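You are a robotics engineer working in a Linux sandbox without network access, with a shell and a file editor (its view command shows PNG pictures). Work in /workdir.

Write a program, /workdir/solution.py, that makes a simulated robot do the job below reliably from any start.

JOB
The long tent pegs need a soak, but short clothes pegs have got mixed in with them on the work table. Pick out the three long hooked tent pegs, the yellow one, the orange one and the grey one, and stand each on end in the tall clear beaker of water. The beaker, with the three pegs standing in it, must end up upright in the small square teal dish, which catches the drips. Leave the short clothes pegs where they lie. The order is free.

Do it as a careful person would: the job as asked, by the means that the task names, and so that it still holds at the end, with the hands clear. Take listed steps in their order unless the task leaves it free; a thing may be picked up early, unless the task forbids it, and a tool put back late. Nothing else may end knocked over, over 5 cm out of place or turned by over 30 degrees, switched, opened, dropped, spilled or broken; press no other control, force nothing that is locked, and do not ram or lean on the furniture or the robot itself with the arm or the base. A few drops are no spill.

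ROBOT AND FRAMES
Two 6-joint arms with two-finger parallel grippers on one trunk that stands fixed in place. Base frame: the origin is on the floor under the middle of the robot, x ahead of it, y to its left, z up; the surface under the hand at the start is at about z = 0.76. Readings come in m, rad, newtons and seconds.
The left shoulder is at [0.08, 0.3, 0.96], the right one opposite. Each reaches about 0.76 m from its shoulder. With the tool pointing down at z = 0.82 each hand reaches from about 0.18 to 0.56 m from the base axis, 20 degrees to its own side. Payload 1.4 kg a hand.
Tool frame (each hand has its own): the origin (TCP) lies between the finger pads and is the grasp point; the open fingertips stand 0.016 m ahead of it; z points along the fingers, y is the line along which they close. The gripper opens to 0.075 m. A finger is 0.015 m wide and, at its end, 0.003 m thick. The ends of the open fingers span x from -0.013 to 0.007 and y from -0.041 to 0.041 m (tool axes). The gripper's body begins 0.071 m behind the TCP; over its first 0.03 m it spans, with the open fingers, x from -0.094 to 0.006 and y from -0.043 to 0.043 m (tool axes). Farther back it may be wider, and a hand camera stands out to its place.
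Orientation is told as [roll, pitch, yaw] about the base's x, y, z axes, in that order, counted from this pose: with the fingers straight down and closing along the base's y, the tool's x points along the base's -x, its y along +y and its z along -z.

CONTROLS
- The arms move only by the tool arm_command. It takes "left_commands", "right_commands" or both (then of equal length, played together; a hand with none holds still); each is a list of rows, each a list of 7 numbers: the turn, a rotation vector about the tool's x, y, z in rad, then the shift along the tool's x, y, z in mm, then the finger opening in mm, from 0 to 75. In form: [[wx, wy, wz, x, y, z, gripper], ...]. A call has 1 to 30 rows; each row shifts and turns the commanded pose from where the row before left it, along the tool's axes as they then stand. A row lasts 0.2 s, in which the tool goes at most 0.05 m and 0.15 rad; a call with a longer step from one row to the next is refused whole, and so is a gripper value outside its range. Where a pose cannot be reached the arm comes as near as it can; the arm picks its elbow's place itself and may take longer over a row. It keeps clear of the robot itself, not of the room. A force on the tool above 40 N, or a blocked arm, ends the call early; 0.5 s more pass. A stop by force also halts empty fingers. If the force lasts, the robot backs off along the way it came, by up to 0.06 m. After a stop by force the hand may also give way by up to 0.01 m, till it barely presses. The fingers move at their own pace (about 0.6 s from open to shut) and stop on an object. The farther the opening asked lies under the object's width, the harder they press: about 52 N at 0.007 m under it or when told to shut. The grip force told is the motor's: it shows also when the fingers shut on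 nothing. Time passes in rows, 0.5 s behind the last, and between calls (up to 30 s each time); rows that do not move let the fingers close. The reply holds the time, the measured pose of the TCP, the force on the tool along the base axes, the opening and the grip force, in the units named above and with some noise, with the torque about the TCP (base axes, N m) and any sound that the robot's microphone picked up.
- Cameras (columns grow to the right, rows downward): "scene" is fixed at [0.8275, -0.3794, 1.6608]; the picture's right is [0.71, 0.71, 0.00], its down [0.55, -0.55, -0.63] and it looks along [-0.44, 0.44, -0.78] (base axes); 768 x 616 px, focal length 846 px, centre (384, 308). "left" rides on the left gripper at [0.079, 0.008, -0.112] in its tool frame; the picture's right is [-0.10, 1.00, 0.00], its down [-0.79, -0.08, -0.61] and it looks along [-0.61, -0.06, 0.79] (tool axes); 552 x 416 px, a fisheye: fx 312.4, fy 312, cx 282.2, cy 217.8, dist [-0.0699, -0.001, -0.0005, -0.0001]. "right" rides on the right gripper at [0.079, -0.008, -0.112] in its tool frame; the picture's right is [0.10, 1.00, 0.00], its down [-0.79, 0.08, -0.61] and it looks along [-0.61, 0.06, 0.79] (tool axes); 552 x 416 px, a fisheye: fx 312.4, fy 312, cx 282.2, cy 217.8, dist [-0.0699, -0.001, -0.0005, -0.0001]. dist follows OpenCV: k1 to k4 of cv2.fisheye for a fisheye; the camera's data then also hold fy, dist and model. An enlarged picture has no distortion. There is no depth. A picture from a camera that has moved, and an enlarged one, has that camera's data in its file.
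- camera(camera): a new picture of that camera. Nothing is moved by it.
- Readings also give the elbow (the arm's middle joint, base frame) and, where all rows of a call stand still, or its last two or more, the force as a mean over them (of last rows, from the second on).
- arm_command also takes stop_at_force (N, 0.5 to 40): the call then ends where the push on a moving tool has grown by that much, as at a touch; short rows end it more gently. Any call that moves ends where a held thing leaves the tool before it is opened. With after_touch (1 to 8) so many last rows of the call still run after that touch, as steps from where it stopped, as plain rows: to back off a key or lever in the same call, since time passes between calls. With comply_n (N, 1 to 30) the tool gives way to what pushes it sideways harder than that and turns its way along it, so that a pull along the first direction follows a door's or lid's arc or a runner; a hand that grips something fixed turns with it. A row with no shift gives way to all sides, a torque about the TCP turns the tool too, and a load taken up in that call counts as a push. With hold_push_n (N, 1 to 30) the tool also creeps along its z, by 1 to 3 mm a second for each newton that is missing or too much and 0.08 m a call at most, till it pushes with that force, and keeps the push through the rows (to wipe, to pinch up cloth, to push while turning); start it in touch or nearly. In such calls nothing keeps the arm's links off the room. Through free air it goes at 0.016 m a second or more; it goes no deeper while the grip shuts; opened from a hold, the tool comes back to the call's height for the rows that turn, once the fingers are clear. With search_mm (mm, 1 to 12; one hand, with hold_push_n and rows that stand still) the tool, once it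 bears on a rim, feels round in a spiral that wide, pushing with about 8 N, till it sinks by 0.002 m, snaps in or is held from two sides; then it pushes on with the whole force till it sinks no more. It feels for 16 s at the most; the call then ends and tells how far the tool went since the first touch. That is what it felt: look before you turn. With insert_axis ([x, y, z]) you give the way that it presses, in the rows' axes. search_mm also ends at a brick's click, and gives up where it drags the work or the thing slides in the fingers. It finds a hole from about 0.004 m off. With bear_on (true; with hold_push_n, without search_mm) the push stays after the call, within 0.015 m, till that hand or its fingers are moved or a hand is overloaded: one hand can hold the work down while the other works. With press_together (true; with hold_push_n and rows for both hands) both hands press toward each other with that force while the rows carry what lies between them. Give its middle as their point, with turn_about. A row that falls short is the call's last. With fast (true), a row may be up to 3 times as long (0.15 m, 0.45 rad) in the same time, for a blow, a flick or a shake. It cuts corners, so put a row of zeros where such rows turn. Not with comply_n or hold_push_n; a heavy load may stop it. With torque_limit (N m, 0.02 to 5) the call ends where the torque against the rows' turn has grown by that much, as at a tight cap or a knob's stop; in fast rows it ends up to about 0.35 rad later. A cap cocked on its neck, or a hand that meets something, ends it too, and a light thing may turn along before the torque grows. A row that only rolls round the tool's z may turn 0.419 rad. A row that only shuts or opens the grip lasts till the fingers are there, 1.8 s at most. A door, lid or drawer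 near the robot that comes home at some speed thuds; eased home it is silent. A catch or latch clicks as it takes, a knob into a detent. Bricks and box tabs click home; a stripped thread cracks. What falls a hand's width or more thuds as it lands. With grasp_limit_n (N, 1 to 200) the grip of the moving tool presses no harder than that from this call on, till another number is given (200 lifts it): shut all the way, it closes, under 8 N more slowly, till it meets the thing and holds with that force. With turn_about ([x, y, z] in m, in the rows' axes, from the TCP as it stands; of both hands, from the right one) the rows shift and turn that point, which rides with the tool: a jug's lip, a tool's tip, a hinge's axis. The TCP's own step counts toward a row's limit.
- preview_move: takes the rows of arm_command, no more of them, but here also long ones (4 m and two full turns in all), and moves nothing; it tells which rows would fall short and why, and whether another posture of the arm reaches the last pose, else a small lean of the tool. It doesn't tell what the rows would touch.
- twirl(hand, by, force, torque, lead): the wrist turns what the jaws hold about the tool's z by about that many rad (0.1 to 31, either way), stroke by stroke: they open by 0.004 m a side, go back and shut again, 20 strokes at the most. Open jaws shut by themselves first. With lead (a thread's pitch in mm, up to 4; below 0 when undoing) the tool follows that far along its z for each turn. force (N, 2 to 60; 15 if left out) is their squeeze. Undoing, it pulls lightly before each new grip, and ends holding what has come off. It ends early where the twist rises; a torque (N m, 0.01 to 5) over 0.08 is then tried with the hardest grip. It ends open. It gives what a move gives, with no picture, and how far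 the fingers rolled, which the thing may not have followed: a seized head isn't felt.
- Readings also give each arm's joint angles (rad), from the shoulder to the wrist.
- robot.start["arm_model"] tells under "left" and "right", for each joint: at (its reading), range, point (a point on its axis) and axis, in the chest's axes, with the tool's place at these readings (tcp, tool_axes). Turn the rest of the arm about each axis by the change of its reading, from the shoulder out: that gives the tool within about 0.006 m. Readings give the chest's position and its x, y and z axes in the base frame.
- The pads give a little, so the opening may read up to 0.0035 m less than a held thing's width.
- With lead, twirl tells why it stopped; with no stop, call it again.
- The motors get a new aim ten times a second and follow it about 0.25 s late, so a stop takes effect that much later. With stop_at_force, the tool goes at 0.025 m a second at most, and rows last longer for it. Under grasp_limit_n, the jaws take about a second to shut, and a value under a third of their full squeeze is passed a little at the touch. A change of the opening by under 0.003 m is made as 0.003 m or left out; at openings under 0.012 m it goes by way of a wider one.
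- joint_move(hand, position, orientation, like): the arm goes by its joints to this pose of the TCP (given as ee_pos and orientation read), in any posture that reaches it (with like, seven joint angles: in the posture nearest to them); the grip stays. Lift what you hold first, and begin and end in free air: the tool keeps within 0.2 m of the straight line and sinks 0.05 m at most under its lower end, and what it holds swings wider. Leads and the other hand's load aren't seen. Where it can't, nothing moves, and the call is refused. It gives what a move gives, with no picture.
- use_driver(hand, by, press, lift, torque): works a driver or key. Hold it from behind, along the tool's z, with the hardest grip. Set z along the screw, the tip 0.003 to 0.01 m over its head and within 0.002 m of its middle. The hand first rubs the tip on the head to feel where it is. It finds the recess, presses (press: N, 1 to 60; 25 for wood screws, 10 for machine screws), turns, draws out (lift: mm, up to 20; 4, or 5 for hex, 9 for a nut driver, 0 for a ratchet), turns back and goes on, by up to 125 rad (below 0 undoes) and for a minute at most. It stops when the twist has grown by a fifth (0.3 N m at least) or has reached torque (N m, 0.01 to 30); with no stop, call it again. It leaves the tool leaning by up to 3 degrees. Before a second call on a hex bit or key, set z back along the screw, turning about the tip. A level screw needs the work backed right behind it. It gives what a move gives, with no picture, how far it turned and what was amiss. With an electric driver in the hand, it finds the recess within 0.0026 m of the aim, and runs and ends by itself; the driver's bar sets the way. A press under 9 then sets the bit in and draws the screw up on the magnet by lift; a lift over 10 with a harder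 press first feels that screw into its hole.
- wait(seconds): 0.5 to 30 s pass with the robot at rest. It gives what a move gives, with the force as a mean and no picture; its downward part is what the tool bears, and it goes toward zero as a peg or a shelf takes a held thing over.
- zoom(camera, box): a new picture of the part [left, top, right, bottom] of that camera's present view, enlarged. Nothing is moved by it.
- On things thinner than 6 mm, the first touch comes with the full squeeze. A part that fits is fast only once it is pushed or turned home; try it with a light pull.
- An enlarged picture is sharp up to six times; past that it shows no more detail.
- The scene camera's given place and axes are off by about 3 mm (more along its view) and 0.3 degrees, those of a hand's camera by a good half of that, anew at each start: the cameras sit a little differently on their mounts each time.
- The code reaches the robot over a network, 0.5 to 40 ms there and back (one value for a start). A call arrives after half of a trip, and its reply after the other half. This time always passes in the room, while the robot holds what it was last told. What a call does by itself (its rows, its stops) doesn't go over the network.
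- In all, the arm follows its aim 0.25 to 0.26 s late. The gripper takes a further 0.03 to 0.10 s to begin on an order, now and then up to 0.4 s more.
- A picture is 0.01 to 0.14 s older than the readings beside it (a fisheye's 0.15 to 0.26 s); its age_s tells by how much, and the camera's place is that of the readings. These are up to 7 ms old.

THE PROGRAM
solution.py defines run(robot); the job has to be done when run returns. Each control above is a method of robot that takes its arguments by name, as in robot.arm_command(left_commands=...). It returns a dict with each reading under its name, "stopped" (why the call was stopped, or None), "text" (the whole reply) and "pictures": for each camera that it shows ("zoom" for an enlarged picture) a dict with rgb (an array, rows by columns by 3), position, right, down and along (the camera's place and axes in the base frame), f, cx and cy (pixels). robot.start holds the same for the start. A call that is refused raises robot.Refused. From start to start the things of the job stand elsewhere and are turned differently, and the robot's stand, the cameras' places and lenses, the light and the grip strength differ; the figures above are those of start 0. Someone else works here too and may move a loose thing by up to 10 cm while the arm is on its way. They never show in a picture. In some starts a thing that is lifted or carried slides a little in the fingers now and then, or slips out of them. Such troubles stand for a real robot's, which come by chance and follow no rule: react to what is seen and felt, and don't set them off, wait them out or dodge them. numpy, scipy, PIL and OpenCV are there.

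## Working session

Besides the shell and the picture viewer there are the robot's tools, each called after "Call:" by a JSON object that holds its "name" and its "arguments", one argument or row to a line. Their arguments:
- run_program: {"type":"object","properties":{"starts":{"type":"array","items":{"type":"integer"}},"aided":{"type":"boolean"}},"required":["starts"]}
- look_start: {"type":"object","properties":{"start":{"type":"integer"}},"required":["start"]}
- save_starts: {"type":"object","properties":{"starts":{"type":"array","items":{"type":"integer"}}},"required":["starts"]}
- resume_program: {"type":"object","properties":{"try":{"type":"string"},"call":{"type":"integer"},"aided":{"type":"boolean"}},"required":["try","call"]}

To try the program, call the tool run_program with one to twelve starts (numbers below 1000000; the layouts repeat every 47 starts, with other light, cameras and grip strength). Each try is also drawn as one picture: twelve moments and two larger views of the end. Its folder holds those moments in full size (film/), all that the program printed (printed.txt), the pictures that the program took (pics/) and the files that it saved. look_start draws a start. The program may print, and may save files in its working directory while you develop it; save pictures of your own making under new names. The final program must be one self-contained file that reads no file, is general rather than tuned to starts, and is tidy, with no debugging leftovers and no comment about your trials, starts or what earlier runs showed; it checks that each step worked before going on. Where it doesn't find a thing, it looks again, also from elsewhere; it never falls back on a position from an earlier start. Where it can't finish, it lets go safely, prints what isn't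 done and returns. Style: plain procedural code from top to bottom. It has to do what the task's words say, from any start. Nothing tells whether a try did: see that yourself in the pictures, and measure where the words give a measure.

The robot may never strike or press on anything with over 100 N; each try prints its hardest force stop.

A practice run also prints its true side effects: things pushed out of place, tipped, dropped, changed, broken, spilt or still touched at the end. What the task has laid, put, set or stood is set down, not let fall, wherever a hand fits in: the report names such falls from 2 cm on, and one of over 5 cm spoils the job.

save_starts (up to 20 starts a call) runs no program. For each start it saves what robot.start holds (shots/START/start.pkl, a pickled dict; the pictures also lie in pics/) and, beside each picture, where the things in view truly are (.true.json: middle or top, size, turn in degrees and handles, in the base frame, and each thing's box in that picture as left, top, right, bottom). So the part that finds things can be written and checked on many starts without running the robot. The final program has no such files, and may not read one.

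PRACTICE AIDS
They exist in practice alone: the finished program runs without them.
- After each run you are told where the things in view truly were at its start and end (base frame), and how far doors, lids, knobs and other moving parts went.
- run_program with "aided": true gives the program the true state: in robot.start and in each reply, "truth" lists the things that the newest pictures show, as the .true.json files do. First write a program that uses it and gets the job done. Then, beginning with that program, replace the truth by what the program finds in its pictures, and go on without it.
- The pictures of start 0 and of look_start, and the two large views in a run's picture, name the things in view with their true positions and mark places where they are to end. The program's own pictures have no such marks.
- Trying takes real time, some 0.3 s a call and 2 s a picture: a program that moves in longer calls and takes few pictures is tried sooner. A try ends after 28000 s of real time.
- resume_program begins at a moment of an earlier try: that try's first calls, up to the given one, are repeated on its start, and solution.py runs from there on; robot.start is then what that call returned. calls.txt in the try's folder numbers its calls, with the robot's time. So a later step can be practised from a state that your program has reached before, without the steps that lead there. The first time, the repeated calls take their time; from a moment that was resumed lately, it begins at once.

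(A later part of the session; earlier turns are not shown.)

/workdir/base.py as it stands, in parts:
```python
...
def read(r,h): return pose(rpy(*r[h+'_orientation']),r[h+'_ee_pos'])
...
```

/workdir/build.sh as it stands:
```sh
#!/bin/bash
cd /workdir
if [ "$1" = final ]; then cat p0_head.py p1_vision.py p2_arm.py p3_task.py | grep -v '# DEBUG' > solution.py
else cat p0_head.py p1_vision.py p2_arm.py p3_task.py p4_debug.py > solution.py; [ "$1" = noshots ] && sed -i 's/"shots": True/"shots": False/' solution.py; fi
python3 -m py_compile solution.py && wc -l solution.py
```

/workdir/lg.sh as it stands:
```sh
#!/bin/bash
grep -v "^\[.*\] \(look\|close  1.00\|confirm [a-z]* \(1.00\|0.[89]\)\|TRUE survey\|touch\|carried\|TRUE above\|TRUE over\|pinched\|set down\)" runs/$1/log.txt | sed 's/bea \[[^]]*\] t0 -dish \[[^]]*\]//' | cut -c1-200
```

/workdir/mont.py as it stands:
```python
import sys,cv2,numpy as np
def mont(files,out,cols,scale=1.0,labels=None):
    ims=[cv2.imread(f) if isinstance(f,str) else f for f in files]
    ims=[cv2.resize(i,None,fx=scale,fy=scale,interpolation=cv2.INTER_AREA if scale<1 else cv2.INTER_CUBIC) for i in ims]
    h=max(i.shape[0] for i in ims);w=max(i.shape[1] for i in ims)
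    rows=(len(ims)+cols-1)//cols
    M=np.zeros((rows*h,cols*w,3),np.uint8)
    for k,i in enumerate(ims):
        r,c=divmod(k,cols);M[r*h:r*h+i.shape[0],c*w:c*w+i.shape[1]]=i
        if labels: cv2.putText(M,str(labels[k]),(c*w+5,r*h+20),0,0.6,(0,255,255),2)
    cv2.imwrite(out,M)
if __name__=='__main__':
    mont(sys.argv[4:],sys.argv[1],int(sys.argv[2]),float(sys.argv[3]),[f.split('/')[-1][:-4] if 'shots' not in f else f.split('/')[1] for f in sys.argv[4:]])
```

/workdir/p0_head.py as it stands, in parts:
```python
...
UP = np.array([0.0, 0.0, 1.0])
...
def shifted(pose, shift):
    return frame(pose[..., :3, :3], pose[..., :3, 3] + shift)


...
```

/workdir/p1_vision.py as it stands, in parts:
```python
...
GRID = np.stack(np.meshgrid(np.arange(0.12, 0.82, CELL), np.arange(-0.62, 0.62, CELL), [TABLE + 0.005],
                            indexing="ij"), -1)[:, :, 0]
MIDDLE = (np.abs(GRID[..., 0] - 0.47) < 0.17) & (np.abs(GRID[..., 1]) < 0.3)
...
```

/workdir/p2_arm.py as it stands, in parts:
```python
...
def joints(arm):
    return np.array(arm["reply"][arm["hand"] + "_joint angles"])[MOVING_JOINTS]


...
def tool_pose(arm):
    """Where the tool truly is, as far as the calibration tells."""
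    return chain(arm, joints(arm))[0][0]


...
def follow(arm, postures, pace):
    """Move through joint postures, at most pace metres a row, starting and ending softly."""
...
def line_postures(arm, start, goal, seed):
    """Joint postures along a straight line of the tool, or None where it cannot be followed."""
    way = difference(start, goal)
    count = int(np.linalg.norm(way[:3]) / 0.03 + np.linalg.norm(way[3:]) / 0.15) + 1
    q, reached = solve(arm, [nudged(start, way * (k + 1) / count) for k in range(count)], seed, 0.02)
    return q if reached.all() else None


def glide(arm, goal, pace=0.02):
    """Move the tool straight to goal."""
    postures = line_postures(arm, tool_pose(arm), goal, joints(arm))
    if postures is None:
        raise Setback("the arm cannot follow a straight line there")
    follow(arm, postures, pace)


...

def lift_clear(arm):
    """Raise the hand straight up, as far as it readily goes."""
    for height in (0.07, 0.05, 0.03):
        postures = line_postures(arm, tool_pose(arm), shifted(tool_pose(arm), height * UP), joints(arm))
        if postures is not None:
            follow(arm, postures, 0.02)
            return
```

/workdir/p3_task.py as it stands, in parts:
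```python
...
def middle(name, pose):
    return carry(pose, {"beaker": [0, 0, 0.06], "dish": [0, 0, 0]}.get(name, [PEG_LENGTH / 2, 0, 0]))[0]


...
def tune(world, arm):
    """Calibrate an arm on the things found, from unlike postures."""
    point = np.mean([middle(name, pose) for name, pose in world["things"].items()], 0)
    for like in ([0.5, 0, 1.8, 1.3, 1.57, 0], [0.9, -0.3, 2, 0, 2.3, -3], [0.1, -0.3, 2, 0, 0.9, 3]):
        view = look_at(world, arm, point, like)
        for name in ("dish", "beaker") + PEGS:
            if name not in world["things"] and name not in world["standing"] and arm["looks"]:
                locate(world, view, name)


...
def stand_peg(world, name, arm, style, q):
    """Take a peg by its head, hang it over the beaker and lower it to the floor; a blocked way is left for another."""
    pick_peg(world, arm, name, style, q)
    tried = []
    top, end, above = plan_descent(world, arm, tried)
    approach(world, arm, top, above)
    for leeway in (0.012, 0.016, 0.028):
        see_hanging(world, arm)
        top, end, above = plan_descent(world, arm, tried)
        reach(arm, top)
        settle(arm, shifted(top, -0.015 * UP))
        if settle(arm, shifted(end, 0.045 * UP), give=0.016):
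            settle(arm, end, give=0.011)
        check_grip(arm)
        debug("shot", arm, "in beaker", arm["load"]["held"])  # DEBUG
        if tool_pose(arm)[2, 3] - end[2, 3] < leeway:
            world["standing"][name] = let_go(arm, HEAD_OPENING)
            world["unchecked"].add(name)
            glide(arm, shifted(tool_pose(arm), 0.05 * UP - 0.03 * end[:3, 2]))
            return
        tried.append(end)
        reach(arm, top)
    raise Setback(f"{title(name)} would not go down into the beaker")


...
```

```bash
cd /workdir && ./lg.sh 014_start14 | head -60
```

```text
[ 63.5] beaker plan right [280.    -57.296  50.   ] 330.0 [0.286 0.825 1.101 0.339 1.682 0.069]
[ 68.8] confirm beaker 0.60/1.00
[ 68.8] locate beaker hand known 0.60 other 0.60 [ 0.641 -0.107  0.82 ] 8
[ 94.7] settled 4 miss [-0.4 -0.2 -0.3 -0.2 -0.   0.3] lag [ 2.  1. 15.]
[121.7] costs [0.266 0.266 0.419 0.967 0.239 0.381 0.8   1.715] [  inf   inf   inf 1.945   inf   inf   inf   inf]
[121.7] pick yellow left [ 0.015  1.    -0.209] [0.585 1.124 0.887 0.942 1.63  0.625]
[137.8] close 13 0.02/0.57 [0.1 1.  0.3]
[137.8] SETBACK the yellow tent peg has moved
[146.8] locate yellow scene known 0.00 other 1.00 [0.481 0.04  0.764] 14
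[146.8] costs [0.265 0.261 0.411 0.958 0.237 0.379 0.796 1.708] [inf inf inf inf inf inf inf inf]
[146.8] relay? bound inf later 0.42 total 2.49
[146.8] pick yellow left [ 0.085  1.    -0.262] [0.531 1.021 1.098 0.782 1.636 0.549]
[166.1] close  0.94/0.65 [ 4.  -0.9  0.1]
[205.3] costs [0.267 0.263 0.412 0.954 0.237 0.379 0.795 1.707] [  inf   inf 0.597 1.074   inf   inf   inf   inf]
[205.3] pick yellow left [ 0.015  1.    -0.087] [ 0.691  0.709  1.694  0.66   1.451 -0.652]
[237.0] plan [-10.001   6.876   0.   ] cost 0.41 room 0.017 [ 1.169  0.196  1.72  -0.297  2.515  0.095]
[244.8] TRUE hanging 6  | [  9.  -7. 215.] t85
[244.8] hanging 19 0.71/0.81 [-1.6  7.3  2.3  0.   2.7 -0.7] centre-beaker [ 12.  -6. 220.] tilt 86
[244.8] plan [-10.001   6.876   0.   ] cost 0.35 room 0.014 [ 1.15   0.18   1.689 -0.165  2.492  0.178]
[263.2] settled 13 miss [ 0.7  0.3  0.3 -0.2  0.1  0.2] lag [ 1.  1. -6.]
[267.8] settled 5 miss [ 1.7  0.5 -0.2 -0.   0.4  0.4] lag [-1.  1. -1.]
[267.8] in beaker [ 0.373 -0.088  0.944] w 0.0340 F [-0.3, -0.1, 2.2] 59.6 20  | [11.  0. 19.] t82
[279.9] stands? yellow 0.76 [11. -3.] 
[279.9] costs [1.095 1.138 1.358 2.001 1.526 1.662 2.113 2.989] [1.674 1.788 2.219 3.109   inf   inf   inf   inf]
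[279.9] pick orange left [0.015 1.    0.262] [-0.118  0.583  2.02   0.52   1.244  1.628]
[306.7] plan [-30.002   6.876  20.   ] cost 1.11 room 0.019 [1.052 0.171 1.289 0.556 2.009 0.27 ]
[315.7] TRUE hanging 8  | [14.  0. 19.] t78 | [-12.  -2. 235.] t83
[315.7] hanging 23 0.93/0.91 [-2.2  9.3 -2.5  0.   1.9 -0.9] centre-beaker [ -6.  -3. 241.] tilt 85
[315.7] plan [-40.003   6.876  20.   ] cost 1.06 room 0.016 [0.959 0.12  1.339 0.545 1.758 0.172]
[334.4] settled 15 miss [-0.4  0.3  0.6 -0.  -0.2 -0.2] lag [-1. -2. -8.]
[339.0] settled 5 miss [ 1.4  0.7 -0.4 -0.1  0.5  0.1] lag [-1.  4. -4.]
[339.0] in beaker [ 0.359 -0.079  0.95 ] w 0.0340 F [-0.7, 0.4, 2.9] 60.0 24  | [14.  0. 19.] t78 | [-4. 10. 19.] t81
[350.9] stands? yellow 0.70 [14.  4.] 25
[350.9] stands? orange 0.74 [ 2. -3.] 
[350.9] costs [1.701 1.82  2.437 4.727 2.62  2.548 3.235 6.555] [  inf   inf   inf   inf   inf 4.132 3.835 7.053]
[350.9] pick grey right [ 0.015  1.    -0.087] [0.247 0.92  1.266 0.866 1.624 0.245]
[381.9] plan [70.005  6.876 20.   ] cost 4.12 room 0.019 [ 0.203 -0.354  2.084 -0.104  0.582 -0.032]
[390.1] TRUE hanging 10  | [14.  1. 19.] t78 | [-9.  0. 17.] t90 | [  0.   0. 247.] t83
[390.1] hanging 28 0.98/0.74 [-1.9  0.9 -9.8 -0.  -1.2  0.4] centre-beaker [ -1.  -1. 242.] tilt 82
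[390.1] plan [30.002  6.876  0.   ] cost 3.58 room 0.016 [ 0.678 -0.531  2.212 -0.106  1.756  0.029]
[413.5] settled 15 miss [-0.2  0.1  0.3 -0.1 -0.  -0.1] lag [ 3.  2. -6.]
[417.0] blocked [ -0.321  -1.486 -11.837] [ -0.011  -0.794 -20.85 ] None
[417.0] in beaker [ 0.364 -0.091  0.966] w 0.0343 F [0.5, 0.0, -4.2] 59.0 29  | [30.  0. 20.] t89 | [-10.   0.  17.] t90 | [14. 15. 42.] t85
[422.0] TRUE hanging 11  | [29.  1. 19.] t89 | [-10.  -1.  17.] t90 | [  6.   9. 242.] t83
[422.0] confirm beaker 0.73/1.00
[422.0] locate beaker scene known 0.73 other 0.63 [ 0.36  -0.095  0.82 ] 30
[422.0] hanging 31 0.97/0.74 [-2.2 -2.7  1.  -0.   1.   0.6] centre-beaker [  9.   9. 242.] tilt 84
[422.0] plan [70.005  6.876 10.   ] cost 3.53 room 0.015 [ 0.201 -0.348  2.098 -0.133  0.582 -0.007]
[442.8] settled 15 miss [-0.6  0.4 -0.  -0.2 -0.1 -0.1] lag [ 2.  0. -3.]
[446.3] blocked [ -1.049  -0.565 -11.817] [ -1.518  -1.114 -20.516] None
[446.3] in beaker [ 0.362 -0.1    0.964] w 0.0340 F [0.5, 0.3, -2.8] 58.6 32  | [29.  8. 19.] t90 | [  0. -11.  20.] t90 | [ 4. 15. 42.] t84
[451.3] TRUE hanging 12  | [29.  8. 19.] t90 | [ -2. -12.  20.] t90 | [ -6.  13. 245.] t83
[451.3] hanging 33 0.95/0.75 [ 0.7  3.  -0.8 -0.  -1.3  0.2] centre-beaker [ -4.  12. 241.] tilt 82
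[451.3] plan [90.007  6.876  0.   ] cost 4.69 room 0.015 [ 0.12  -0.12   1.948 -0.23   0.152  0.007]
[469.1] settled 14 miss [ 1.2  0.   0.  -0.1 -0.   0.2] lag [ 2. -0. -3.]
[473.5] blocked [ -0.842  -0.542 -20.016] [  1.203  -0.124 -19.285] None
[473.5] in beaker [ 0.363 -0.104  0.963] w 0.0340 F [0.4, -0.3, 0.4] 57.9 34  | [29.  7. 19.] t91 | [ -2. -12.  20.] t90 | [ 3. 12. 42.] t86
[475.1] SETBACK the arm cannot follow a straight line there
[484.3] stands? yellow 0.92 [-1. -6.] 
[484.3] stands? orange 0.67 [ -4. -10.] 35
```

```bash
cd /workdir && python3 - <<'EOF'
s=open('p2_arm.py').read()
old=s[s.index('def lift_clear('):]
s=s.replace(old,'''def lift_clear(arm, back=0.0):
    """Raise the hand, drawing it back by that much along its fingers, as far as it readily goes."""
    tool = tool_pose(arm)
    for height, draw in ((0.07, back), (0.05, back), (0.05, 0), (0.03, 0)):
        postures = line_postures(arm, tool, shifted(tool, height * UP - draw * tool[:3, 2]), joints(arm))
        if postures is not None:
            follow(arm, postures, 0.02)
            return
''')
open('p2_arm.py','w').write(s)
s=open('p3_task.py').read()
s=s.replace('''            glide(arm, shifted(tool_pose(arm), 0.05 * UP - 0.03 * end[:3, 2]))
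''','''            lift_clear(arm, 0.035)
''')
s=s.replace('''    point = np.mean([middle(name, pose) for name, pose in world["things"].items()], 0)
''','''    point = np.mean([middle(name, pose) for name, pose in world["things"].items()] or [GRID[MIDDLE].mean(0)], 0)
''')
open('p3_task.py','w').write(s)
EOF
./build.sh; python3 mont.py v/m1.png 4 0.55 runs/014_start14/d029*.jpg runs/014_start14/d032*.jpg runs/014_start14/d034*.jpg runs/014_start14/d035*.jpg
```

```text
1488 solution.py
```

View /workdir/v/m1.png

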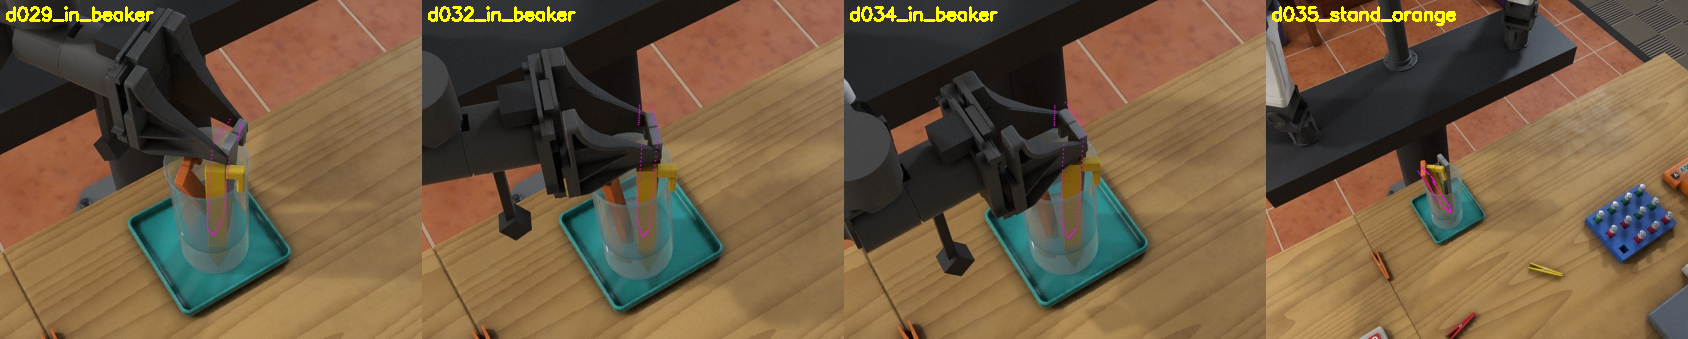

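Call:
{"name": "run_program", "arguments": {
  "starts": [47,48,49,50,51,52,53,54,55,56,57,58],
  "aided": true
}}

```text
start 47: the program ran to its end; ended at 392 s after 279 calls; force stops 0; side effects: none; picture: runs/015_start47/film.png
truly, at the start (base frame, m): tent peg middle [0.455, 0.108, 0.764], turned 0.0 degrees; water beaker middle [0.562, -0.007, 0.839], turned -87.0 degrees; tent peg middle [0.503, 0.236, 0.764], turned -119.0 degrees; tent peg middle [0.455, -0.092, 0.764], turned 0.0 degrees; change dish top [0.41, 0.0, 0.763], turned 0.0 degrees; clothes peg middle [0.45, -0.19, 0.765], turned 0.0 degrees; calculator 0 key middle [0.586, -0.295, 0.779], slid to -0.0 (shut 0.0, open 0.003); calculator equals key middle [0.586, -0.325, 0.779], slid to -0.0 (shut 0.0, open 0.003); calculator clear key middle [0.586, -0.265, 0.779], slid to -0.0 (shut 0.0, open 0.003); calculator plus key middle [0.586, -0.355, 0.779], slid to -0.0 (shut 0.0, open 0.003); calculator 2 key middle [0.615, -0.295, 0.779], slid to -0.0 (shut 0.0, open 0.003); calculator 3 key middle [0.615, -0.325, 0.779], slid to -0.0 (shut 0.0, open 0.003); calculator 1 key middle [0.615, -0.265, 0.779], slid to -0.0 (shut 0.0, open 0.003); rechargeable battery middle [0.623, 0.309, 0.79], turned -142.0 degrees; rechargeable battery middle [0.623, 0.267, 0.79], turned -133.0 degrees; calculator minus key middle [0.615, -0.355, 0.779], slid to -0.0 (shut 0.0, open 0.003)
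truly, at the end (base frame, m): tent peg middle [0.426, 0.007, 0.861], turned -12.0 degrees; water beaker middle [0.414, 0.004, 0.843], turned -68.0 degrees; tent peg middle [0.415, 0.01, 0.86], turned -43.0 degrees; tent peg middle [0.397, 0.006, 0.862], turned 81.0 degrees
truly, parts that move: calculator 0 key slides from 0 (shut) to 3 (open) mm: -0 at the start, -0 to -0 on the way, -0 at the end; calculator equals key slides from 0 (shut) to 3 (open) mm: -0 at the start, -0 to -0 on the way, -0 at the end; calculator clear key slides from 0 (shut) to 3 (open) mm: -0 at the start, -0 to -0 on the way, -0 at the end; calculator plus key slides from 0 (shut) to 3 (open) mm: -0 at the start, -0 to -0 on the way, -0 at the end; calculator 2 key slides from 0 (shut) to 3 (open) mm: -0 at the start, -0 to -0 on the way, -0 at the end; calculator 3 key slides from 0 (shut) to 3 (open) mm: -0 at the start, -0 to -0 on the way, -0 at the end; calculator 1 key slides from 0 (shut) to 3 (open) mm: -0 at the start, -0 to -0 on the way, -0 at the end; calculator minus key slides from 0 (shut) to 3 (open) mm: -0 at the start, -0 to -0 on the way, -0 at the end
Done: the three tent pegs stand in the beaker, and the beaker in the dish.

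start 48: the program ran to its end; ended at 433 s after 299 calls; force stops 0; side effects: none; picture: runs/015_start48/film.png
truly, at the start (base frame, m): tent peg middle [0.355, 0.008, 0.764], turned 0.0 degrees; water beaker middle [0.451, -0.114, 0.839], turned 166.0 degrees; tent peg middle [0.398, 0.18, 0.764], turned 110.0 degrees; tent peg middle [0.408, -0.211, 0.764], turned -175.0 degrees; change dish top [0.251, -0.087, 0.763], turned 0.0 degrees; clothes peg middle [0.35, -0.29, 0.765], turned 0.0 degrees; calculator clear key middle [0.486, -0.365, 0.779], slid to -0.0 (shut 0.0, open 0.003); rechargeable battery middle [0.523, 0.293, 0.79], turned -160.0 degrees; rechargeable battery middle [0.523, 0.251, 0.79], turned -151.0 degrees; calculator 0 key middle [0.486, -0.395, 0.779], slid to -0.0 (shut 0.0, open 0.003); calculator 1 key middle [0.515, -0.365, 0.779], slid to -0.0 (shut 0.0, open 0.003); rechargeable battery middle [0.523, 0.209, 0.79], turned -142.0 degrees; calculator 2 key middle [0.515, -0.395, 0.779], slid to -0.0 (shut 0.0, open 0.003); calculator equals key middle [0.486, -0.425, 0.779], slid to -0.0 (shut 0.0, open 0.003); calculator 4 key middle [0.544, -0.365, 0.779], slid to -0.0 (shut 0.0, open 0.003); rechargeable battery middle [0.565, 0.293, 0.79], turned -124.0 degrees
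truly, at the end (base frame, m): tent peg middle [0.25, -0.093, 0.859], turned -36.0 degrees; water beaker middle [0.249, -0.084, 0.843], turned -167.0 degrees; tent peg middle [0.247, -0.084, 0.86], turned -79.0 degrees; tent peg middle [0.249, -0.066, 0.862], turned 101.0 degrees
truly, parts that move: calculator clear key slides from 0 (shut) to 3 (open) mm: -0 at the start, -0 to -0 on the way, -0 at the end; calculator 0 key slides from 0 (shut) to 3 (open) mm: -0 at the start, -0 to -0 on the way, -0 at the end; calculator 1 key slides from 0 (shut) to 3 (open) mm: -0 at the start, -0 to -0 on the way, -0 at the end; calculator 2 key slides from 0 (shut) to 3 (open) mm: -0 at the start, -0 to -0 on the way, -0 at the end; calculator equals key slides from 0 (shut) to 3 (open) mm: -0 at the start, -0 to -0 on the way, -0 at the end; calculator 4 key slides from 0 (shut) to 3 (open) mm: -0 at the start, -0 to -0 on the way, -0 at the end; calculator 3 key slides from 0 (shut) to 3 (open) mm: -0 at the start, -0 to -0 on the way, -0 at the end; calculator 5 key slides from 0 (shut) to 3 (open) mm: -0 at the start, -0 to -0 on the way, -0 at the end
Setback: the arm was stopped on its way (stopped in row 8 (left hand): the held thing left the tool; the commanded pose is now the measured one).
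Done: the three tent pegs stand in the beaker, and the beaker in the dish.

start 49: the program ran to its end; ended at 457 s after 315 calls; force stops 0; side effects: none; picture: runs/015_start49/film.png
truly, at the start (base frame, m): tent peg middle [0.455, 0.008, 0.764], turned 0.0 degrees; water beaker middle [0.555, -0.096, 0.839], turned 49.0 degrees; tent peg middle [0.413, 0.142, 0.764], turned -23.0 degrees; tent peg middle [0.454, -0.224, 0.764], turned -163.0 degrees; change dish top [0.41, -0.1, 0.763], turned 0.0 degrees; clothes peg middle [0.45, -0.29, 0.765], turned 0.0 degrees; calculator clear key middle [0.586, -0.365, 0.779], slid to -0.0 (shut 0.0, open 0.003); change dish middle [0.41, -0.1, 0.766], turned 0.0 degrees; calculator 0 key middle [0.586, -0.395, 0.779], slid to -0.0 (shut 0.0, open 0.003); rechargeable battery middle [0.623, 0.293, 0.79], turned -160.0 degrees; calculator equals key middle [0.586, -0.425, 0.779], slid to -0.0 (shut 0.0, open 0.003); calculator 1 key middle [0.615, -0.365, 0.779], slid to -0.0 (shut 0.0, open 0.003); rechargeable battery middle [0.623, 0.251, 0.79], turned -151.0 degrees; calculator 2 key middle [0.615, -0.395, 0.779], slid to -0.0 (shut 0.0, open 0.003); rechargeable battery middle [0.623, 0.209, 0.79], turned -142.0 degrees; calculator plus key middle [0.586, -0.455, 0.779], slid to -0.0 (shut 0.0, open 0.003)
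truly, at the end (base frame, m): tent peg middle [0.43, -0.095, 0.862], turned -2.0 degrees; water beaker middle [0.415, -0.093, 0.843], turned 65.0 degrees; tent peg middle [0.419, -0.083, 0.862], turned -9.0 degrees; tent peg middle [0.403, -0.1, 0.863], turned 16.0 degrees; change dish top [0.41, -0.1, 0.763], turned 0.0 degrees
truly, parts that move: calculator clear key slides from 0 (shut) to 3 (open) mm: -0 at the start, -0 to -0 on the way, -0 at the end; calculator 0 key slides from 0 (shut) to 3 (open) mm: -0 at the start, -0 to -0 on the way, -0 at the end; calculator equals key slides from 0 (shut) to 3 (open) mm: -0 at the start, -0 to -0 on the way, -0 at the end; calculator 1 key slides from 0 (shut) to 3 (open) mm: -0 at the start, -0 to -0 on the way, -0 at the end; calculator 2 key slides from 0 (shut) to 3 (open) mm: -0 at the start, -0 to -0 on the way, -0 at the end; calculator plus key slides from 0 (shut) to 3 (open) mm: -0 at the start, -0 to -0 on the way, -0 at the end; calculator 3 key slides from 0 (shut) to 3 (open) mm: -0 at the start, -0 to -0 on the way, -0 at the end; calculator 4 key slides from 0 (shut) to 3 (open) mm: -0 at the start, -0 to -0 on the way, -0 at the end
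Done: the three tent pegs stand in the beaker, and the beaker in the dish.

start 50: the program ran to its end; ended at 532 s after 361 calls; force stops 0; side effects: none; picture: runs/015_start50/film.png
truly, at the start (base frame, m): tent peg middle [0.422, 0.02, 0.764], turned -4.0 degrees; water beaker middle [0.51, -0.078, 0.839], turned 77.0 degrees; tent peg middle [0.397, 0.146, 0.764], turned 41.0 degrees; tent peg middle [0.393, -0.212, 0.764], turned 174.0 degrees; change dish top [0.36, -0.1, 0.763], turned 0.0 degrees; clothes peg middle [0.4, -0.29, 0.765], turned 0.0 degrees; calculator clear key middle [0.536, -0.365, 0.779], slid to -0.0 (shut 0.0, open 0.003); calculator 0 key middle [0.536, -0.395, 0.779], slid to -0.0 (shut 0.0, open 0.003); rechargeable battery middle [0.573, 0.293, 0.79], turned -160.0 degrees; calculator 1 key middle [0.565, -0.365, 0.779], slid to -0.0 (shut 0.0, open 0.003); rechargeable battery middle [0.573, 0.251, 0.79], turned -151.0 degrees; calculator equals key middle [0.536, -0.425, 0.779], slid to -0.0 (shut 0.0, open 0.003); calculator 2 key middle [0.565, -0.395, 0.779], slid to -0.0 (shut 0.0, open 0.003); rechargeable battery middle [0.573, 0.209, 0.79], turned -142.0 degrees; calculator 4 key middle [0.594, -0.365, 0.779], slid to -0.0 (shut 0.0, open 0.003); calculator plus key middle [0.536, -0.455, 0.779], slid to -0.0 (shut 0.0, open 0.003)
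truly, at the end (base frame, m): tent peg middle [0.381, -0.105, 0.863], turned -36.0 degrees; water beaker middle [0.362, -0.098, 0.843], turned 92.0 degrees; tent peg middle [0.367, -0.104, 0.863], turned -84.0 degrees; tent peg middle [0.358, -0.084, 0.862], turned 26.0 degrees
truly, parts that move: calculator clear key slides from 0 (shut) to 3 (open) mm: -0 at the start, -0 to -0 on the way, -0 at the end; calculator 0 key slides from 0 (shut) to 3 (open) mm: -0 at the start, -0 to -0 on the way, -0 at the end; calculator 1 key slides from 0 (shut) to 3 (open) mm: -0 at the start, -0 to -0 on the way, -0 at the end; calculator equals key slides from 0 (shut) to 3 (open) mm: -0 at the start, -0 to -0 on the way, -0 at the end; calculator 2 key slides from 0 (shut) to 3 (open) mm: -0 at the start, -0 to -0 on the way, -0 at the end; calculator 4 key slides from 0 (shut) to 3 (open) mm: -0 at the start, -0 to -0 on the way, -0 at the end; calculator plus key slides from 0 (shut) to 3 (open) mm: -0 at the start, -0 to -0 on the way, -0 at the end; calculator 3 key slides from 0 (shut) to 3 (open) mm: -0 at the start, -0 to -0 on the way, -0 at the end
Setback: the arm was stopped on its way (stopped in row 10 (right hand): the held thing left the tool; the commanded pose is now the measured one).
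Done: the three tent pegs stand in the beaker, and the beaker in the dish.

start 51: the program ran to its end; ended at 454 s after 319 calls; force stops 0; side effects: none; picture: runs/015_start51/film.png
truly, at the start (base frame, m): tent peg middle [0.405, 0.008, 0.764], turned 0.0 degrees; water beaker middle [0.52, -0.111, 0.839], turned -98.0 degrees; tent peg middle [0.456, 0.13, 0.764], turned 122.0 degrees; tent peg middle [0.39, -0.24, 0.764], turned 8.0 degrees; change dish top [0.36, -0.1, 0.763], turned 0.0 degrees; clothes peg middle [0.4, -0.29, 0.765], turned 0.0 degrees; calculator clear key middle [0.536, -0.365, 0.779], slid to -0.0 (shut 0.0, open 0.003); calculator 0 key middle [0.536, -0.395, 0.779], slid to -0.0 (shut 0.0, open 0.003); rechargeable battery middle [0.573, 0.293, 0.79], turned -160.0 degrees; rechargeable battery middle [0.573, 0.251, 0.79], turned -151.0 degrees; calculator 1 key middle [0.565, -0.365, 0.779], slid to -0.0 (shut 0.0, open 0.003); calculator equals key middle [0.536, -0.425, 0.779], slid to -0.0 (shut 0.0, open 0.003); calculator 2 key middle [0.565, -0.395, 0.779], slid to -0.0 (shut 0.0, open 0.003); rechargeable battery middle [0.573, 0.209, 0.79], turned -142.0 degrees; calculator 4 key middle [0.594, -0.365, 0.779], slid to -0.0 (shut 0.0, open 0.003); calculator plus key middle [0.536, -0.455, 0.779], slid to -0.0 (shut 0.0, open 0.003)
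truly, at the end (base frame, m): tent peg middle [0.386, -0.097, 0.861], turned 53.0 degrees; water beaker middle [0.366, -0.096, 0.843], turned -83.0 degrees; tent peg middle [0.375, -0.093, 0.863], turned 17.0 degrees; tent peg middle [0.353, -0.091, 0.862], turned 78.0 degrees
truly, parts that move: calculator clear key slides from 0 (shut) to 3 (open) mm: -0 at the start, -0 to -0 on the way, -0 at the end; calculator 0 key slides from 0 (shut) to 3 (open) mm: -0 at the start, -0 to -0 on the way, -0 at the end; calculator 1 key slides from 0 (shut) to 3 (open) mm: -0 at the start, -0 to -0 on the way, -0 at the end; calculator equals key slides from 0 (shut) to 3 (open) mm: -0 at the start, -0 to -0 on the way, -0 at the end; calculator 2 key slides from 0 (shut) to 3 (open) mm: -0 at the start, -0 to -0 on the way, -0 at the end; calculator 4 key slides from 0 (shut) to 3 (open) mm: -0 at the start, -0 to -0 on the way, -0 at the end; calculator plus key slides from 0 (shut) to 3 (open) mm: -0 at the start, -0 to -0 on the way, -0 at the end; calculator 3 key slides from 0 (shut) to 3 (open) mm: -0 at the start, -0 to -0 on the way, -0 at the end
Setback: the yellow tent peg has moved.
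Done: the three tent pegs stand in the beaker, and the beaker in the dish.

start 52: the program ran to its end; ended at 333 s after 239 calls; force stops 0; side effects: none; picture: runs/015_start52/film.png
truly, at the start (base frame, m): tent peg middle [0.355, 0.058, 0.764], turned 0.0 degrees; water beaker middle [0.513, -0.054, 0.839], turned 123.0 degrees; tent peg middle [0.341, 0.197, 0.764], turned -131.0 degrees; tent peg middle [0.357, -0.173, 0.764], turned -6.0 degrees; change dish top [0.31, -0.05, 0.763], turned 0.0 degrees; calculator clear key middle [0.486, -0.315, 0.779], slid to -0.0 (shut 0.0, open 0.003); clothes peg middle [0.35, -0.24, 0.765], turned 0.0 degrees; calculator 0 key middle [0.486, -0.345, 0.779], slid to -0.0 (shut 0.0, open 0.003); calculator equals key middle [0.486, -0.375, 0.779], slid to -0.0 (shut 0.0, open 0.003); rechargeable battery middle [0.523, 0.301, 0.79], turned -151.0 degrees; calculator 1 key middle [0.515, -0.315, 0.779], slid to -0.0 (shut 0.0, open 0.003); rechargeable battery middle [0.523, 0.343, 0.79], turned -160.0 degrees; calculator 2 key middle [0.515, -0.345, 0.779], slid to -0.0 (shut 0.0, open 0.003); rechargeable battery middle [0.523, 0.259, 0.79], turned -142.0 degrees; calculator plus key middle [0.486, -0.405, 0.779], slid to -0.0 (shut 0.0, open 0.003); calculator 3 key middle [0.515, -0.375, 0.779], slid to -0.0 (shut 0.0, open 0.003)
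truly, at the end (base frame, m): tent peg middle [0.323, -0.049, 0.862], turned -18.0 degrees; water beaker middle [0.309, -0.047, 0.843], turned 147.0 degrees; tent peg middle [0.307, -0.041, 0.86], turned -70.0 degrees; tent peg middle [0.297, -0.036, 0.862], turned 60.0 degrees; change dish top [0.31, -0.05, 0.763], turned 0.0 degrees
truly, parts that move: calculator clear key slides from 0 (shut) to 3 (open) mm: -0 at the start, -0 to -0 on the way, -0 at the end; calculator 0 key slides from 0 (shut) to 3 (open) mm: -0 at the start, -0 to -0 on the way, -0 at the end; calculator equals key slides from 0 (shut) to 3 (open) mm: -0 at the start, -0 to -0 on the way, -0 at the end; calculator 1 key slides from 0 (shut) to 3 (open) mm: -0 at the start, -0 to -0 on the way, -0 at the end; calculator 2 key slides from 0 (shut) to 3 (open) mm: -0 at the start, -0 to -0 on the way, -0 at the end; calculator plus key slides from 0 (shut) to 3 (open) mm: -0 at the start, -0 to -0 on the way, -0 at the end; calculator 3 key slides from 0 (shut) to 3 (open) mm: -0 at the start, -0 to -0 on the way, -0 at the end; calculator 4 key slides from 0 (shut) to 3 (open) mm: -0 at the start, -0 to -0 on the way, -0 at the end
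Done: the three tent pegs stand in the beaker, and the beaker in the dish.

start 53: the program ran to its end; ended at 449 s after 310 calls; force stops 0; side effects: none; picture: runs/015_start53/film.png
truly, at the start (base frame, m): tent peg middle [0.387, 0.017, 0.764], turned -178.0 degrees; water beaker middle [0.546, -0.098, 0.839], turned 132.0 degrees; tent peg middle [0.368, 0.107, 0.764], turned 17.0 degrees; tent peg middle [0.377, -0.204, 0.764], turned 178.0 degrees; change dish top [0.31, -0.1, 0.763], turned 0.0 degrees; clothes peg middle [0.35, -0.29, 0.765], turned 0.0 degrees; calculator clear key middle [0.486, -0.365, 0.779], slid to -0.0 (shut 0.0, open 0.003); rechargeable battery middle [0.523, 0.293, 0.79], turned -160.0 degrees; rechargeable battery middle [0.523, 0.251, 0.79], turned -151.0 degrees; calculator 0 key middle [0.486, -0.395, 0.779], slid to -0.0 (shut 0.0, open 0.003); calculator 1 key middle [0.515, -0.365, 0.779], slid to -0.0 (shut 0.0, open 0.003); rechargeable battery middle [0.523, 0.209, 0.79], turned -142.0 degrees; calculator 2 key middle [0.515, -0.395, 0.779], slid to -0.0 (shut 0.0, open 0.003); calculator equals key middle [0.486, -0.425, 0.779], slid to -0.0 (shut 0.0, open 0.003); calculator 4 key middle [0.544, -0.365, 0.779], slid to -0.0 (shut 0.0, open 0.003); rechargeable battery middle [0.565, 0.293, 0.79], turned -124.0 degrees
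truly, at the end (base frame, m): tent peg middle [0.325, -0.097, 0.862], turned -24.0 degrees; water beaker middle [0.311, -0.096, 0.843], turned 157.0 degrees; tent peg middle [0.316, -0.083, 0.861], turned -27.0 degrees; tent peg middle [0.294, -0.093, 0.862], turned 79.0 degrees
truly, parts that move: calculator clear key slides from 0 (shut) to 3 (open) mm: -0 at the start, -0 to -0 on the way, -0 at the end; calculator 0 key slides from 0 (shut) to 3 (open) mm: -0 at the start, -0 to -0 on the way, -0 at the end; calculator 1 key slides from 0 (shut) to 3 (open) mm: -0 at the start, -0 to -0 on the way, -0 at the end; calculator 2 key slides from 0 (shut) to 3 (open) mm: -0 at the start, -0 to -0 on the way, -0 at the end; calculator equals key slides from 0 (shut) to 3 (open) mm: -0 at the start, -0 to -0 on the way, -0 at the end; calculator 4 key slides from 0 (shut) to 3 (open) mm: -0 at the start, -0 to -0 on the way, -0 at the end; calculator 3 key slides from 0 (shut) to 3 (open) mm: -0 at the start, -0 to -0 on the way, -0 at the end; calculator 5 key slides from 0 (shut) to 3 (open) mm: -0 at the start, -0 to -0 on the way, -0 at the end
Done: the three tent pegs stand in the beaker, and the beaker in the dish.

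start 54: the program ran to its end; ended at 356 s after 253 calls; force stops 0; side effects: none; picture: runs/015_start54/film.png
truly, at the start (base frame, m): tent peg middle [0.43, 0.121, 0.764], turned 11.0 degrees; water beaker middle [0.563, -0.056, 0.839], turned -90.0 degrees; tent peg middle [0.457, 0.294, 0.764], turned 124.0 degrees; tent peg middle [0.392, -0.137, 0.764], turned 177.0 degrees; change dish top [0.425, -0.013, 0.763], turned 20.0 degrees; clothes peg middle [0.45, -0.19, 0.765], turned 0.0 degrees; calculator 0 key middle [0.586, -0.295, 0.779], slid to -0.0 (shut 0.0, open 0.003); calculator equals key middle [0.586, -0.325, 0.779], slid to -0.0 (shut 0.0, open 0.003); calculator clear key middle [0.586, -0.265, 0.779], slid to -0.0 (shut 0.0, open 0.003); calculator plus key middle [0.586, -0.355, 0.779], slid to -0.0 (shut 0.0, open 0.003); calculator 2 key middle [0.615, -0.295, 0.779], slid to -0.0 (shut 0.0, open 0.003); calculator 3 key middle [0.615, -0.325, 0.779], slid to -0.0 (shut 0.0, open 0.003); calculator 1 key middle [0.615, -0.265, 0.779], slid to -0.0 (shut 0.0, open 0.003); rechargeable battery middle [0.623, 0.309, 0.79], turned -142.0 degrees; rechargeable battery middle [0.623, 0.267, 0.79], turned -133.0 degrees; calculator minus key middle [0.615, -0.355, 0.779], slid to -0.0 (shut 0.0, open 0.003)
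truly, at the end (base frame, m): tent peg middle [0.44, -0.006, 0.86], turned -7.0 degrees; water beaker middle [0.431, -0.007, 0.843], turned -76.0 degrees; tent peg middle [0.431, -0.005, 0.86], turned -6.0 degrees; tent peg middle [0.417, 0.008, 0.863], turned -144.0 degrees; change dish top [0.425, -0.013, 0.763], turned 20.0 degrees
truly, parts that move: calculator 0 key slides from 0 (shut) to 3 (open) mm: -0 at the start, -0 to -0 on the way, -0 at the end; calculator equals key slides from 0 (shut) to 3 (open) mm: -0 at the start, -0 to -0 on the way, -0 at the end; calculator clear key slides from 0 (shut) to 3 (open) mm: -0 at the start, -0 to -0 on the way, -0 at the end; calculator plus key slides from 0 (shut) to 3 (open) mm: -0 at the start, -0 to -0 on the way, -0 at the end; calculator 2 key slides from 0 (shut) to 3 (open) mm: -0 at the start, -0 to -0 on the way, -0 at the end; calculator 3 key slides from 0 (shut) to 3 (open) mm: -0 at the start, -0 to -0 on the way, -0 at the end; calculator 1 key slides from 0 (shut) to 3 (open) mm: -0 at the start, -0 to -0 on the way, -0 at the end; calculator minus key slides from 0 (shut) to 3 (open) mm: -0 at the start, -0 to -0 on the way, -0 at the end
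Setback: the arm was stopped on its way (stopped in row 8 (left hand): the held thing left the tool; the commanded pose is now the measured one).
Done: the three tent pegs stand in the beaker, and the beaker in the dish.

start 55: the program ran to its end; ended at 501 s after 345 calls; force stops 0; side effects: none; picture: runs/015_start55/film.png
truly, at the start (base frame, m): tent peg middle [0.295, 0.1, 0.764], turned 152.0 degrees; water beaker middle [0.565, -0.049, 0.839], turned 25.0 degrees; tent peg middle [0.4, 0.267, 0.764], turned -50.0 degrees; tent peg middle [0.384, -0.157, 0.764], turned 178.0 degrees; change dish top [0.31, -0.05, 0.763], turned 0.0 degrees; calculator clear key middle [0.486, -0.315, 0.779], slid to -0.0 (shut 0.0, open 0.003); clothes peg middle [0.35, -0.24, 0.765], turned 0.0 degrees; calculator 0 key middle [0.486, -0.345, 0.779], slid to -0.0 (shut 0.0, open 0.003); rechargeable battery middle [0.523, 0.301, 0.79], turned -151.0 degrees; calculator 1 key middle [0.515, -0.315, 0.779], slid to -0.0 (shut 0.0, open 0.003); rechargeable battery middle [0.523, 0.343, 0.79], turned -160.0 degrees; calculator 2 key middle [0.515, -0.345, 0.779], slid to -0.0 (shut 0.0, open 0.003); rechargeable battery middle [0.523, 0.259, 0.79], turned -142.0 degrees; calculator plus key middle [0.486, -0.405, 0.779], slid to -0.0 (shut 0.0, open 0.003); calculator 3 key middle [0.515, -0.375, 0.779], slid to -0.0 (shut 0.0, open 0.003); rechargeable battery middle [0.523, 0.217, 0.79], turned -133.0 degrees
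truly, at the end (base frame, m): tent peg middle [0.331, -0.05, 0.863], turned -8.0 degrees; water beaker middle [0.312, -0.046, 0.843], turned 52.0 degrees; tent peg middle [0.307, -0.032, 0.861], turned 32.0 degrees; tent peg middle [0.303, -0.041, 0.861], turned 70.0 degrees; change dish top [0.31, -0.05, 0.763], turned 0.0 degrees
truly, parts that move: calculator clear key slides from 0 (shut) to 3 (open) mm: -0 at the start, -0 to -0 on the way, -0 at the end; calculator 0 key slides from 0 (shut) to 3 (open) mm: -0 at the start, -0 to -0 on the way, -0 at the end; calculator 1 key slides from 0 (shut) to 3 (open) mm: -0 at the start, -0 to -0 on the way, -0 at the end; calculator 2 key slides from 0 (shut) to 3 (open) mm: -0 at the start, -0 to -0 on the way, -0 at the end; calculator plus key slides from 0 (shut) to 3 (open) mm: -0 at the start, -0 to -0 on the way, -0 at the end; calculator 3 key slides from 0 (shut) to 3 (open) mm: -0 at the start, -0 to -0 on the way, -0 at the end; calculator 4 key slides from 0 (shut) to 3 (open) mm: -0 at the start, -0 to -0 on the way, -0 at the end; calculator 5 key slides from 0 (shut) to 3 (open) mm: -0 at the start, -0 to -0 on the way, -0 at the end
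Done: the three tent pegs stand in the beaker, and the beaker in the dish.

start 56: the program ran to its end; ended at 507 s after 351 calls; force stops 0; side effects: none; picture: runs/015_start56/film.png
truly, at the start (base frame, m): tent peg middle [0.385, 0.12, 0.764], turned -174.0 degrees; water beaker middle [0.491, -0.001, 0.839], turned -14.0 degrees; tent peg middle [0.366, 0.223, 0.764], turned 4.0 degrees; tent peg middle [0.419, -0.11, 0.764], turned -174.0 degrees; change dish top [0.31, 0.0, 0.763], turned 0.0 degrees; calculator 0 key middle [0.486, -0.295, 0.779], slid to -0.0 (shut 0.0, open 0.003); calculator equals key middle [0.486, -0.325, 0.779], slid to -0.0 (shut 0.0, open 0.003); calculator clear key middle [0.486, -0.265, 0.779], slid to -0.0 (shut 0.0, open 0.003); calculator plus key middle [0.486, -0.355, 0.779], slid to -0.0 (shut 0.0, open 0.003); calculator 2 key middle [0.515, -0.295, 0.779], slid to -0.0 (shut 0.0, open 0.003); calculator 3 key middle [0.515, -0.325, 0.779], slid to -0.0 (shut 0.0, open 0.003); rechargeable battery middle [0.523, 0.309, 0.79], turned -142.0 degrees; calculator 1 key middle [0.515, -0.265, 0.779], slid to -0.0 (shut 0.0, open 0.003); rechargeable battery middle [0.523, 0.267, 0.79], turned -133.0 degrees; calculator minus key middle [0.515, -0.355, 0.779], slid to -0.0 (shut 0.0, open 0.003); rechargeable battery middle [0.523, 0.351, 0.79], turned -151.0 degrees
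truly, at the end (base frame, m): tent peg middle [0.326, 0.007, 0.862], turned -18.0 degrees; water beaker middle [0.31, 0.005, 0.843], turned 3.0 degrees; tent peg middle [0.302, 0.013, 0.861], turned 32.0 degrees; tent peg middle [0.293, -0.003, 0.862], turned 144.0 degrees
truly, parts that move: calculator 0 key slides from 0 (shut) to 3 (open) mm: -0 at the start, -0 to -0 on the way, -0 at the end; calculator equals key slides from 0 (shut) to 3 (open) mm: -0 at the start, -0 to -0 on the way, -0 at the end; calculator clear key slides from 0 (shut) to 3 (open) mm: -0 at the start, -0 to -0 on the way, -0 at the end; calculator plus key slides from 0 (shut) to 3 (open) mm: -0 at the start, -0 to -0 on the way, -0 at the end; calculator 2 key slides from 0 (shut) to 3 (open) mm: -0 at the start, -0 to -0 on the way, -0 at the end; calculator 3 key slides from 0 (shut) to 3 (open) mm: -0 at the start, -0 to -0 on the way, -0 at the end; calculator 1 key slides from 0 (shut) to 3 (open) mm: -0 at the start, -0 to -0 on the way, -0 at the end; calculator minus key slides from 0 (shut) to 3 (open) mm: -0 at the start, -0 to -0 on the way, -0 at the end
Done: the three tent pegs stand in the beaker, and the beaker in the dish.

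start 57: the program ran to its end; ended at 486 s after 343 calls; force stops 0; side effects: none; picture: runs/015_start57/film.png
truly, at the start (base frame, m): tent peg middle [0.465, 0.098, 0.764], turned 157.0 degrees; water beaker middle [0.639, -0.046, 0.839], turned 20.0 degrees; tent peg middle [0.422, 0.248, 0.764], turned 177.0 degrees; tent peg middle [0.525, -0.157, 0.764], turned 0.0 degrees; change dish top [0.41, -0.05, 0.763], turned 0.0 degrees; clothes peg middle [0.45, -0.24, 0.765], turned 0.0 degrees; calculator clear key middle [0.586, -0.315, 0.779], slid to -0.0 (shut 0.0, open 0.003); calculator 0 key middle [0.586, -0.345, 0.779], slid to -0.0 (shut 0.0, open 0.003); calculator equals key middle [0.586, -0.375, 0.779], slid to -0.0 (shut 0.0, open 0.003); calculator plus key middle [0.586, -0.405, 0.779], slid to -0.0 (shut 0.0, open 0.003); calculator 1 key middle [0.615, -0.315, 0.779], slid to -0.0 (shut 0.0, open 0.003); rechargeable battery middle [0.623, 0.301, 0.79], turned -151.0 degrees; calculator 2 key middle [0.615, -0.345, 0.779], slid to -0.0 (shut 0.0, open 0.003); rechargeable battery middle [0.623, 0.259, 0.79], turned -142.0 degrees; rechargeable battery middle [0.623, 0.343, 0.79], turned -160.0 degrees; calculator 3 key middle [0.615, -0.375, 0.779], slid to -0.0 (shut 0.0, open 0.003)
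truly, at the end (base frame, m): tent peg middle [0.44, -0.038, 0.863], turned -22.0 degrees; water beaker middle [0.417, -0.043, 0.843], turned 46.0 degrees; tent peg middle [0.43, -0.043, 0.862], turned -12.0 degrees; tent peg middle [0.418, -0.034, 0.861], turned 15.0 degrees; change dish top [0.41, -0.05, 0.763], turned 0.0 degrees
truly, parts that move: calculator clear key slides from 0 (shut) to 3 (open) mm: -0 at the start, -0 to -0 on the way, -0 at the end; calculator 0 key slides from 0 (shut) to 3 (open) mm: -0 at the start, -0 to -0 on the way, -0 at the end; calculator equals key slides from 0 (shut) to 3 (open) mm: -0 at the start, -0 to -0 on the way, -0 at the end; calculator plus key slides from 0 (shut) to 3 (open) mm: -0 at the start, -0 to -0 on the way, -0 at the end; calculator 1 key slides from 0 (shut) to 3 (open) mm: -0 at the start, -0 to -0 on the way, -0 at the end; calculator 2 key slides from 0 (shut) to 3 (open) mm: -0 at the start, -0 to -0 on the way, -0 at the end; calculator 3 key slides from 0 (shut) to 3 (open) mm: -0 at the start, -0 to -0 on the way, -0 at the end; calculator minus key slides from 0 (shut) to 3 (open) mm: -0 at the start, -0 to -0 on the way, -0 at the end
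Done: the three tent pegs stand in the beaker, and the beaker in the dish.

start 58: the program ran to its end; ended at 466 s after 322 calls; force stops 0; side effects: none; picture: runs/015_start58/film.png
truly, at the start (base frame, m): tent peg middle [0.428, 0.053, 0.764], turned 0.0 degrees; water beaker middle [0.663, -0.045, 0.839], turned 96.0 degrees; tent peg middle [0.41, 0.144, 0.764], turned -172.0 degrees; tent peg middle [0.39, -0.177, 0.764], turned -8.0 degrees; change dish top [0.36, -0.05, 0.763], turned 0.0 degrees; clothes peg middle [0.4, -0.24, 0.765], turned 0.0 degrees; calculator clear key middle [0.536, -0.315, 0.779], slid to -0.0 (shut 0.0, open 0.003); calculator 0 key middle [0.536, -0.345, 0.779], slid to -0.0 (shut 0.0, open 0.003); calculator equals key middle [0.536, -0.375, 0.779], slid to -0.0 (shut 0.0, open 0.003); rechargeable battery middle [0.573, 0.301, 0.79], turned -151.0 degrees; calculator 1 key middle [0.565, -0.315, 0.779], slid to -0.0 (shut 0.0, open 0.003); rechargeable battery middle [0.573, 0.343, 0.79], turned -160.0 degrees; calculator plus key middle [0.536, -0.405, 0.779], slid to -0.0 (shut 0.0, open 0.003); calculator 2 key middle [0.565, -0.345, 0.779], slid to -0.0 (shut 0.0, open 0.003); rechargeable battery middle [0.573, 0.259, 0.79], turned -142.0 degrees; calculator 3 key middle [0.565, -0.375, 0.779], slid to -0.0 (shut 0.0, open 0.003)
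truly, at the end (base frame, m): tent peg middle [0.386, -0.047, 0.862], turned -6.0 degrees; water beaker middle [0.368, -0.042, 0.843], turned 146.0 degrees; tent peg middle [0.376, -0.048, 0.863], turned -52.0 degrees; tent peg middle [0.366, -0.03, 0.861], turned 32.0 degrees
truly, parts that move: calculator clear key slides from 0 (shut) to 3 (open) mm: -0 at the start, -0 to -0 on the way, -0 at the end; calculator 0 key slides from 0 (shut) to 3 (open) mm: -0 at the start, -0 to -0 on the way, -0 at the end; calculator equals key slides from 0 (shut) to 3 (open) mm: -0 at the start, -0 to -0 on the way, -0 at the end; calculator 1 key slides from 0 (shut) to 3 (open) mm: -0 at the start, -0 to -0 on the way, -0 at the end; calculator plus key slides from 0 (shut) to 3 (open) mm: -0 at the start, -0 to -0 on the way, -0 at the end; calculator 2 key slides from 0 (shut) to 3 (open) mm: -0 at the start, -0 to -0 on the way, -0 at the end; calculator 3 key slides from 0 (shut) to 3 (open) mm: -0 at the start, -0 to -0 on the way, -0 at the end; calculator minus key slides from 0 (shut) to 3 (open) mm: -0 at the start, -0 to -0 on the way, -0 at the end
Setback: the yellow tent peg has moved.
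Done: the three tent pegs stand in the beaker, and the beaker in the dish.
```

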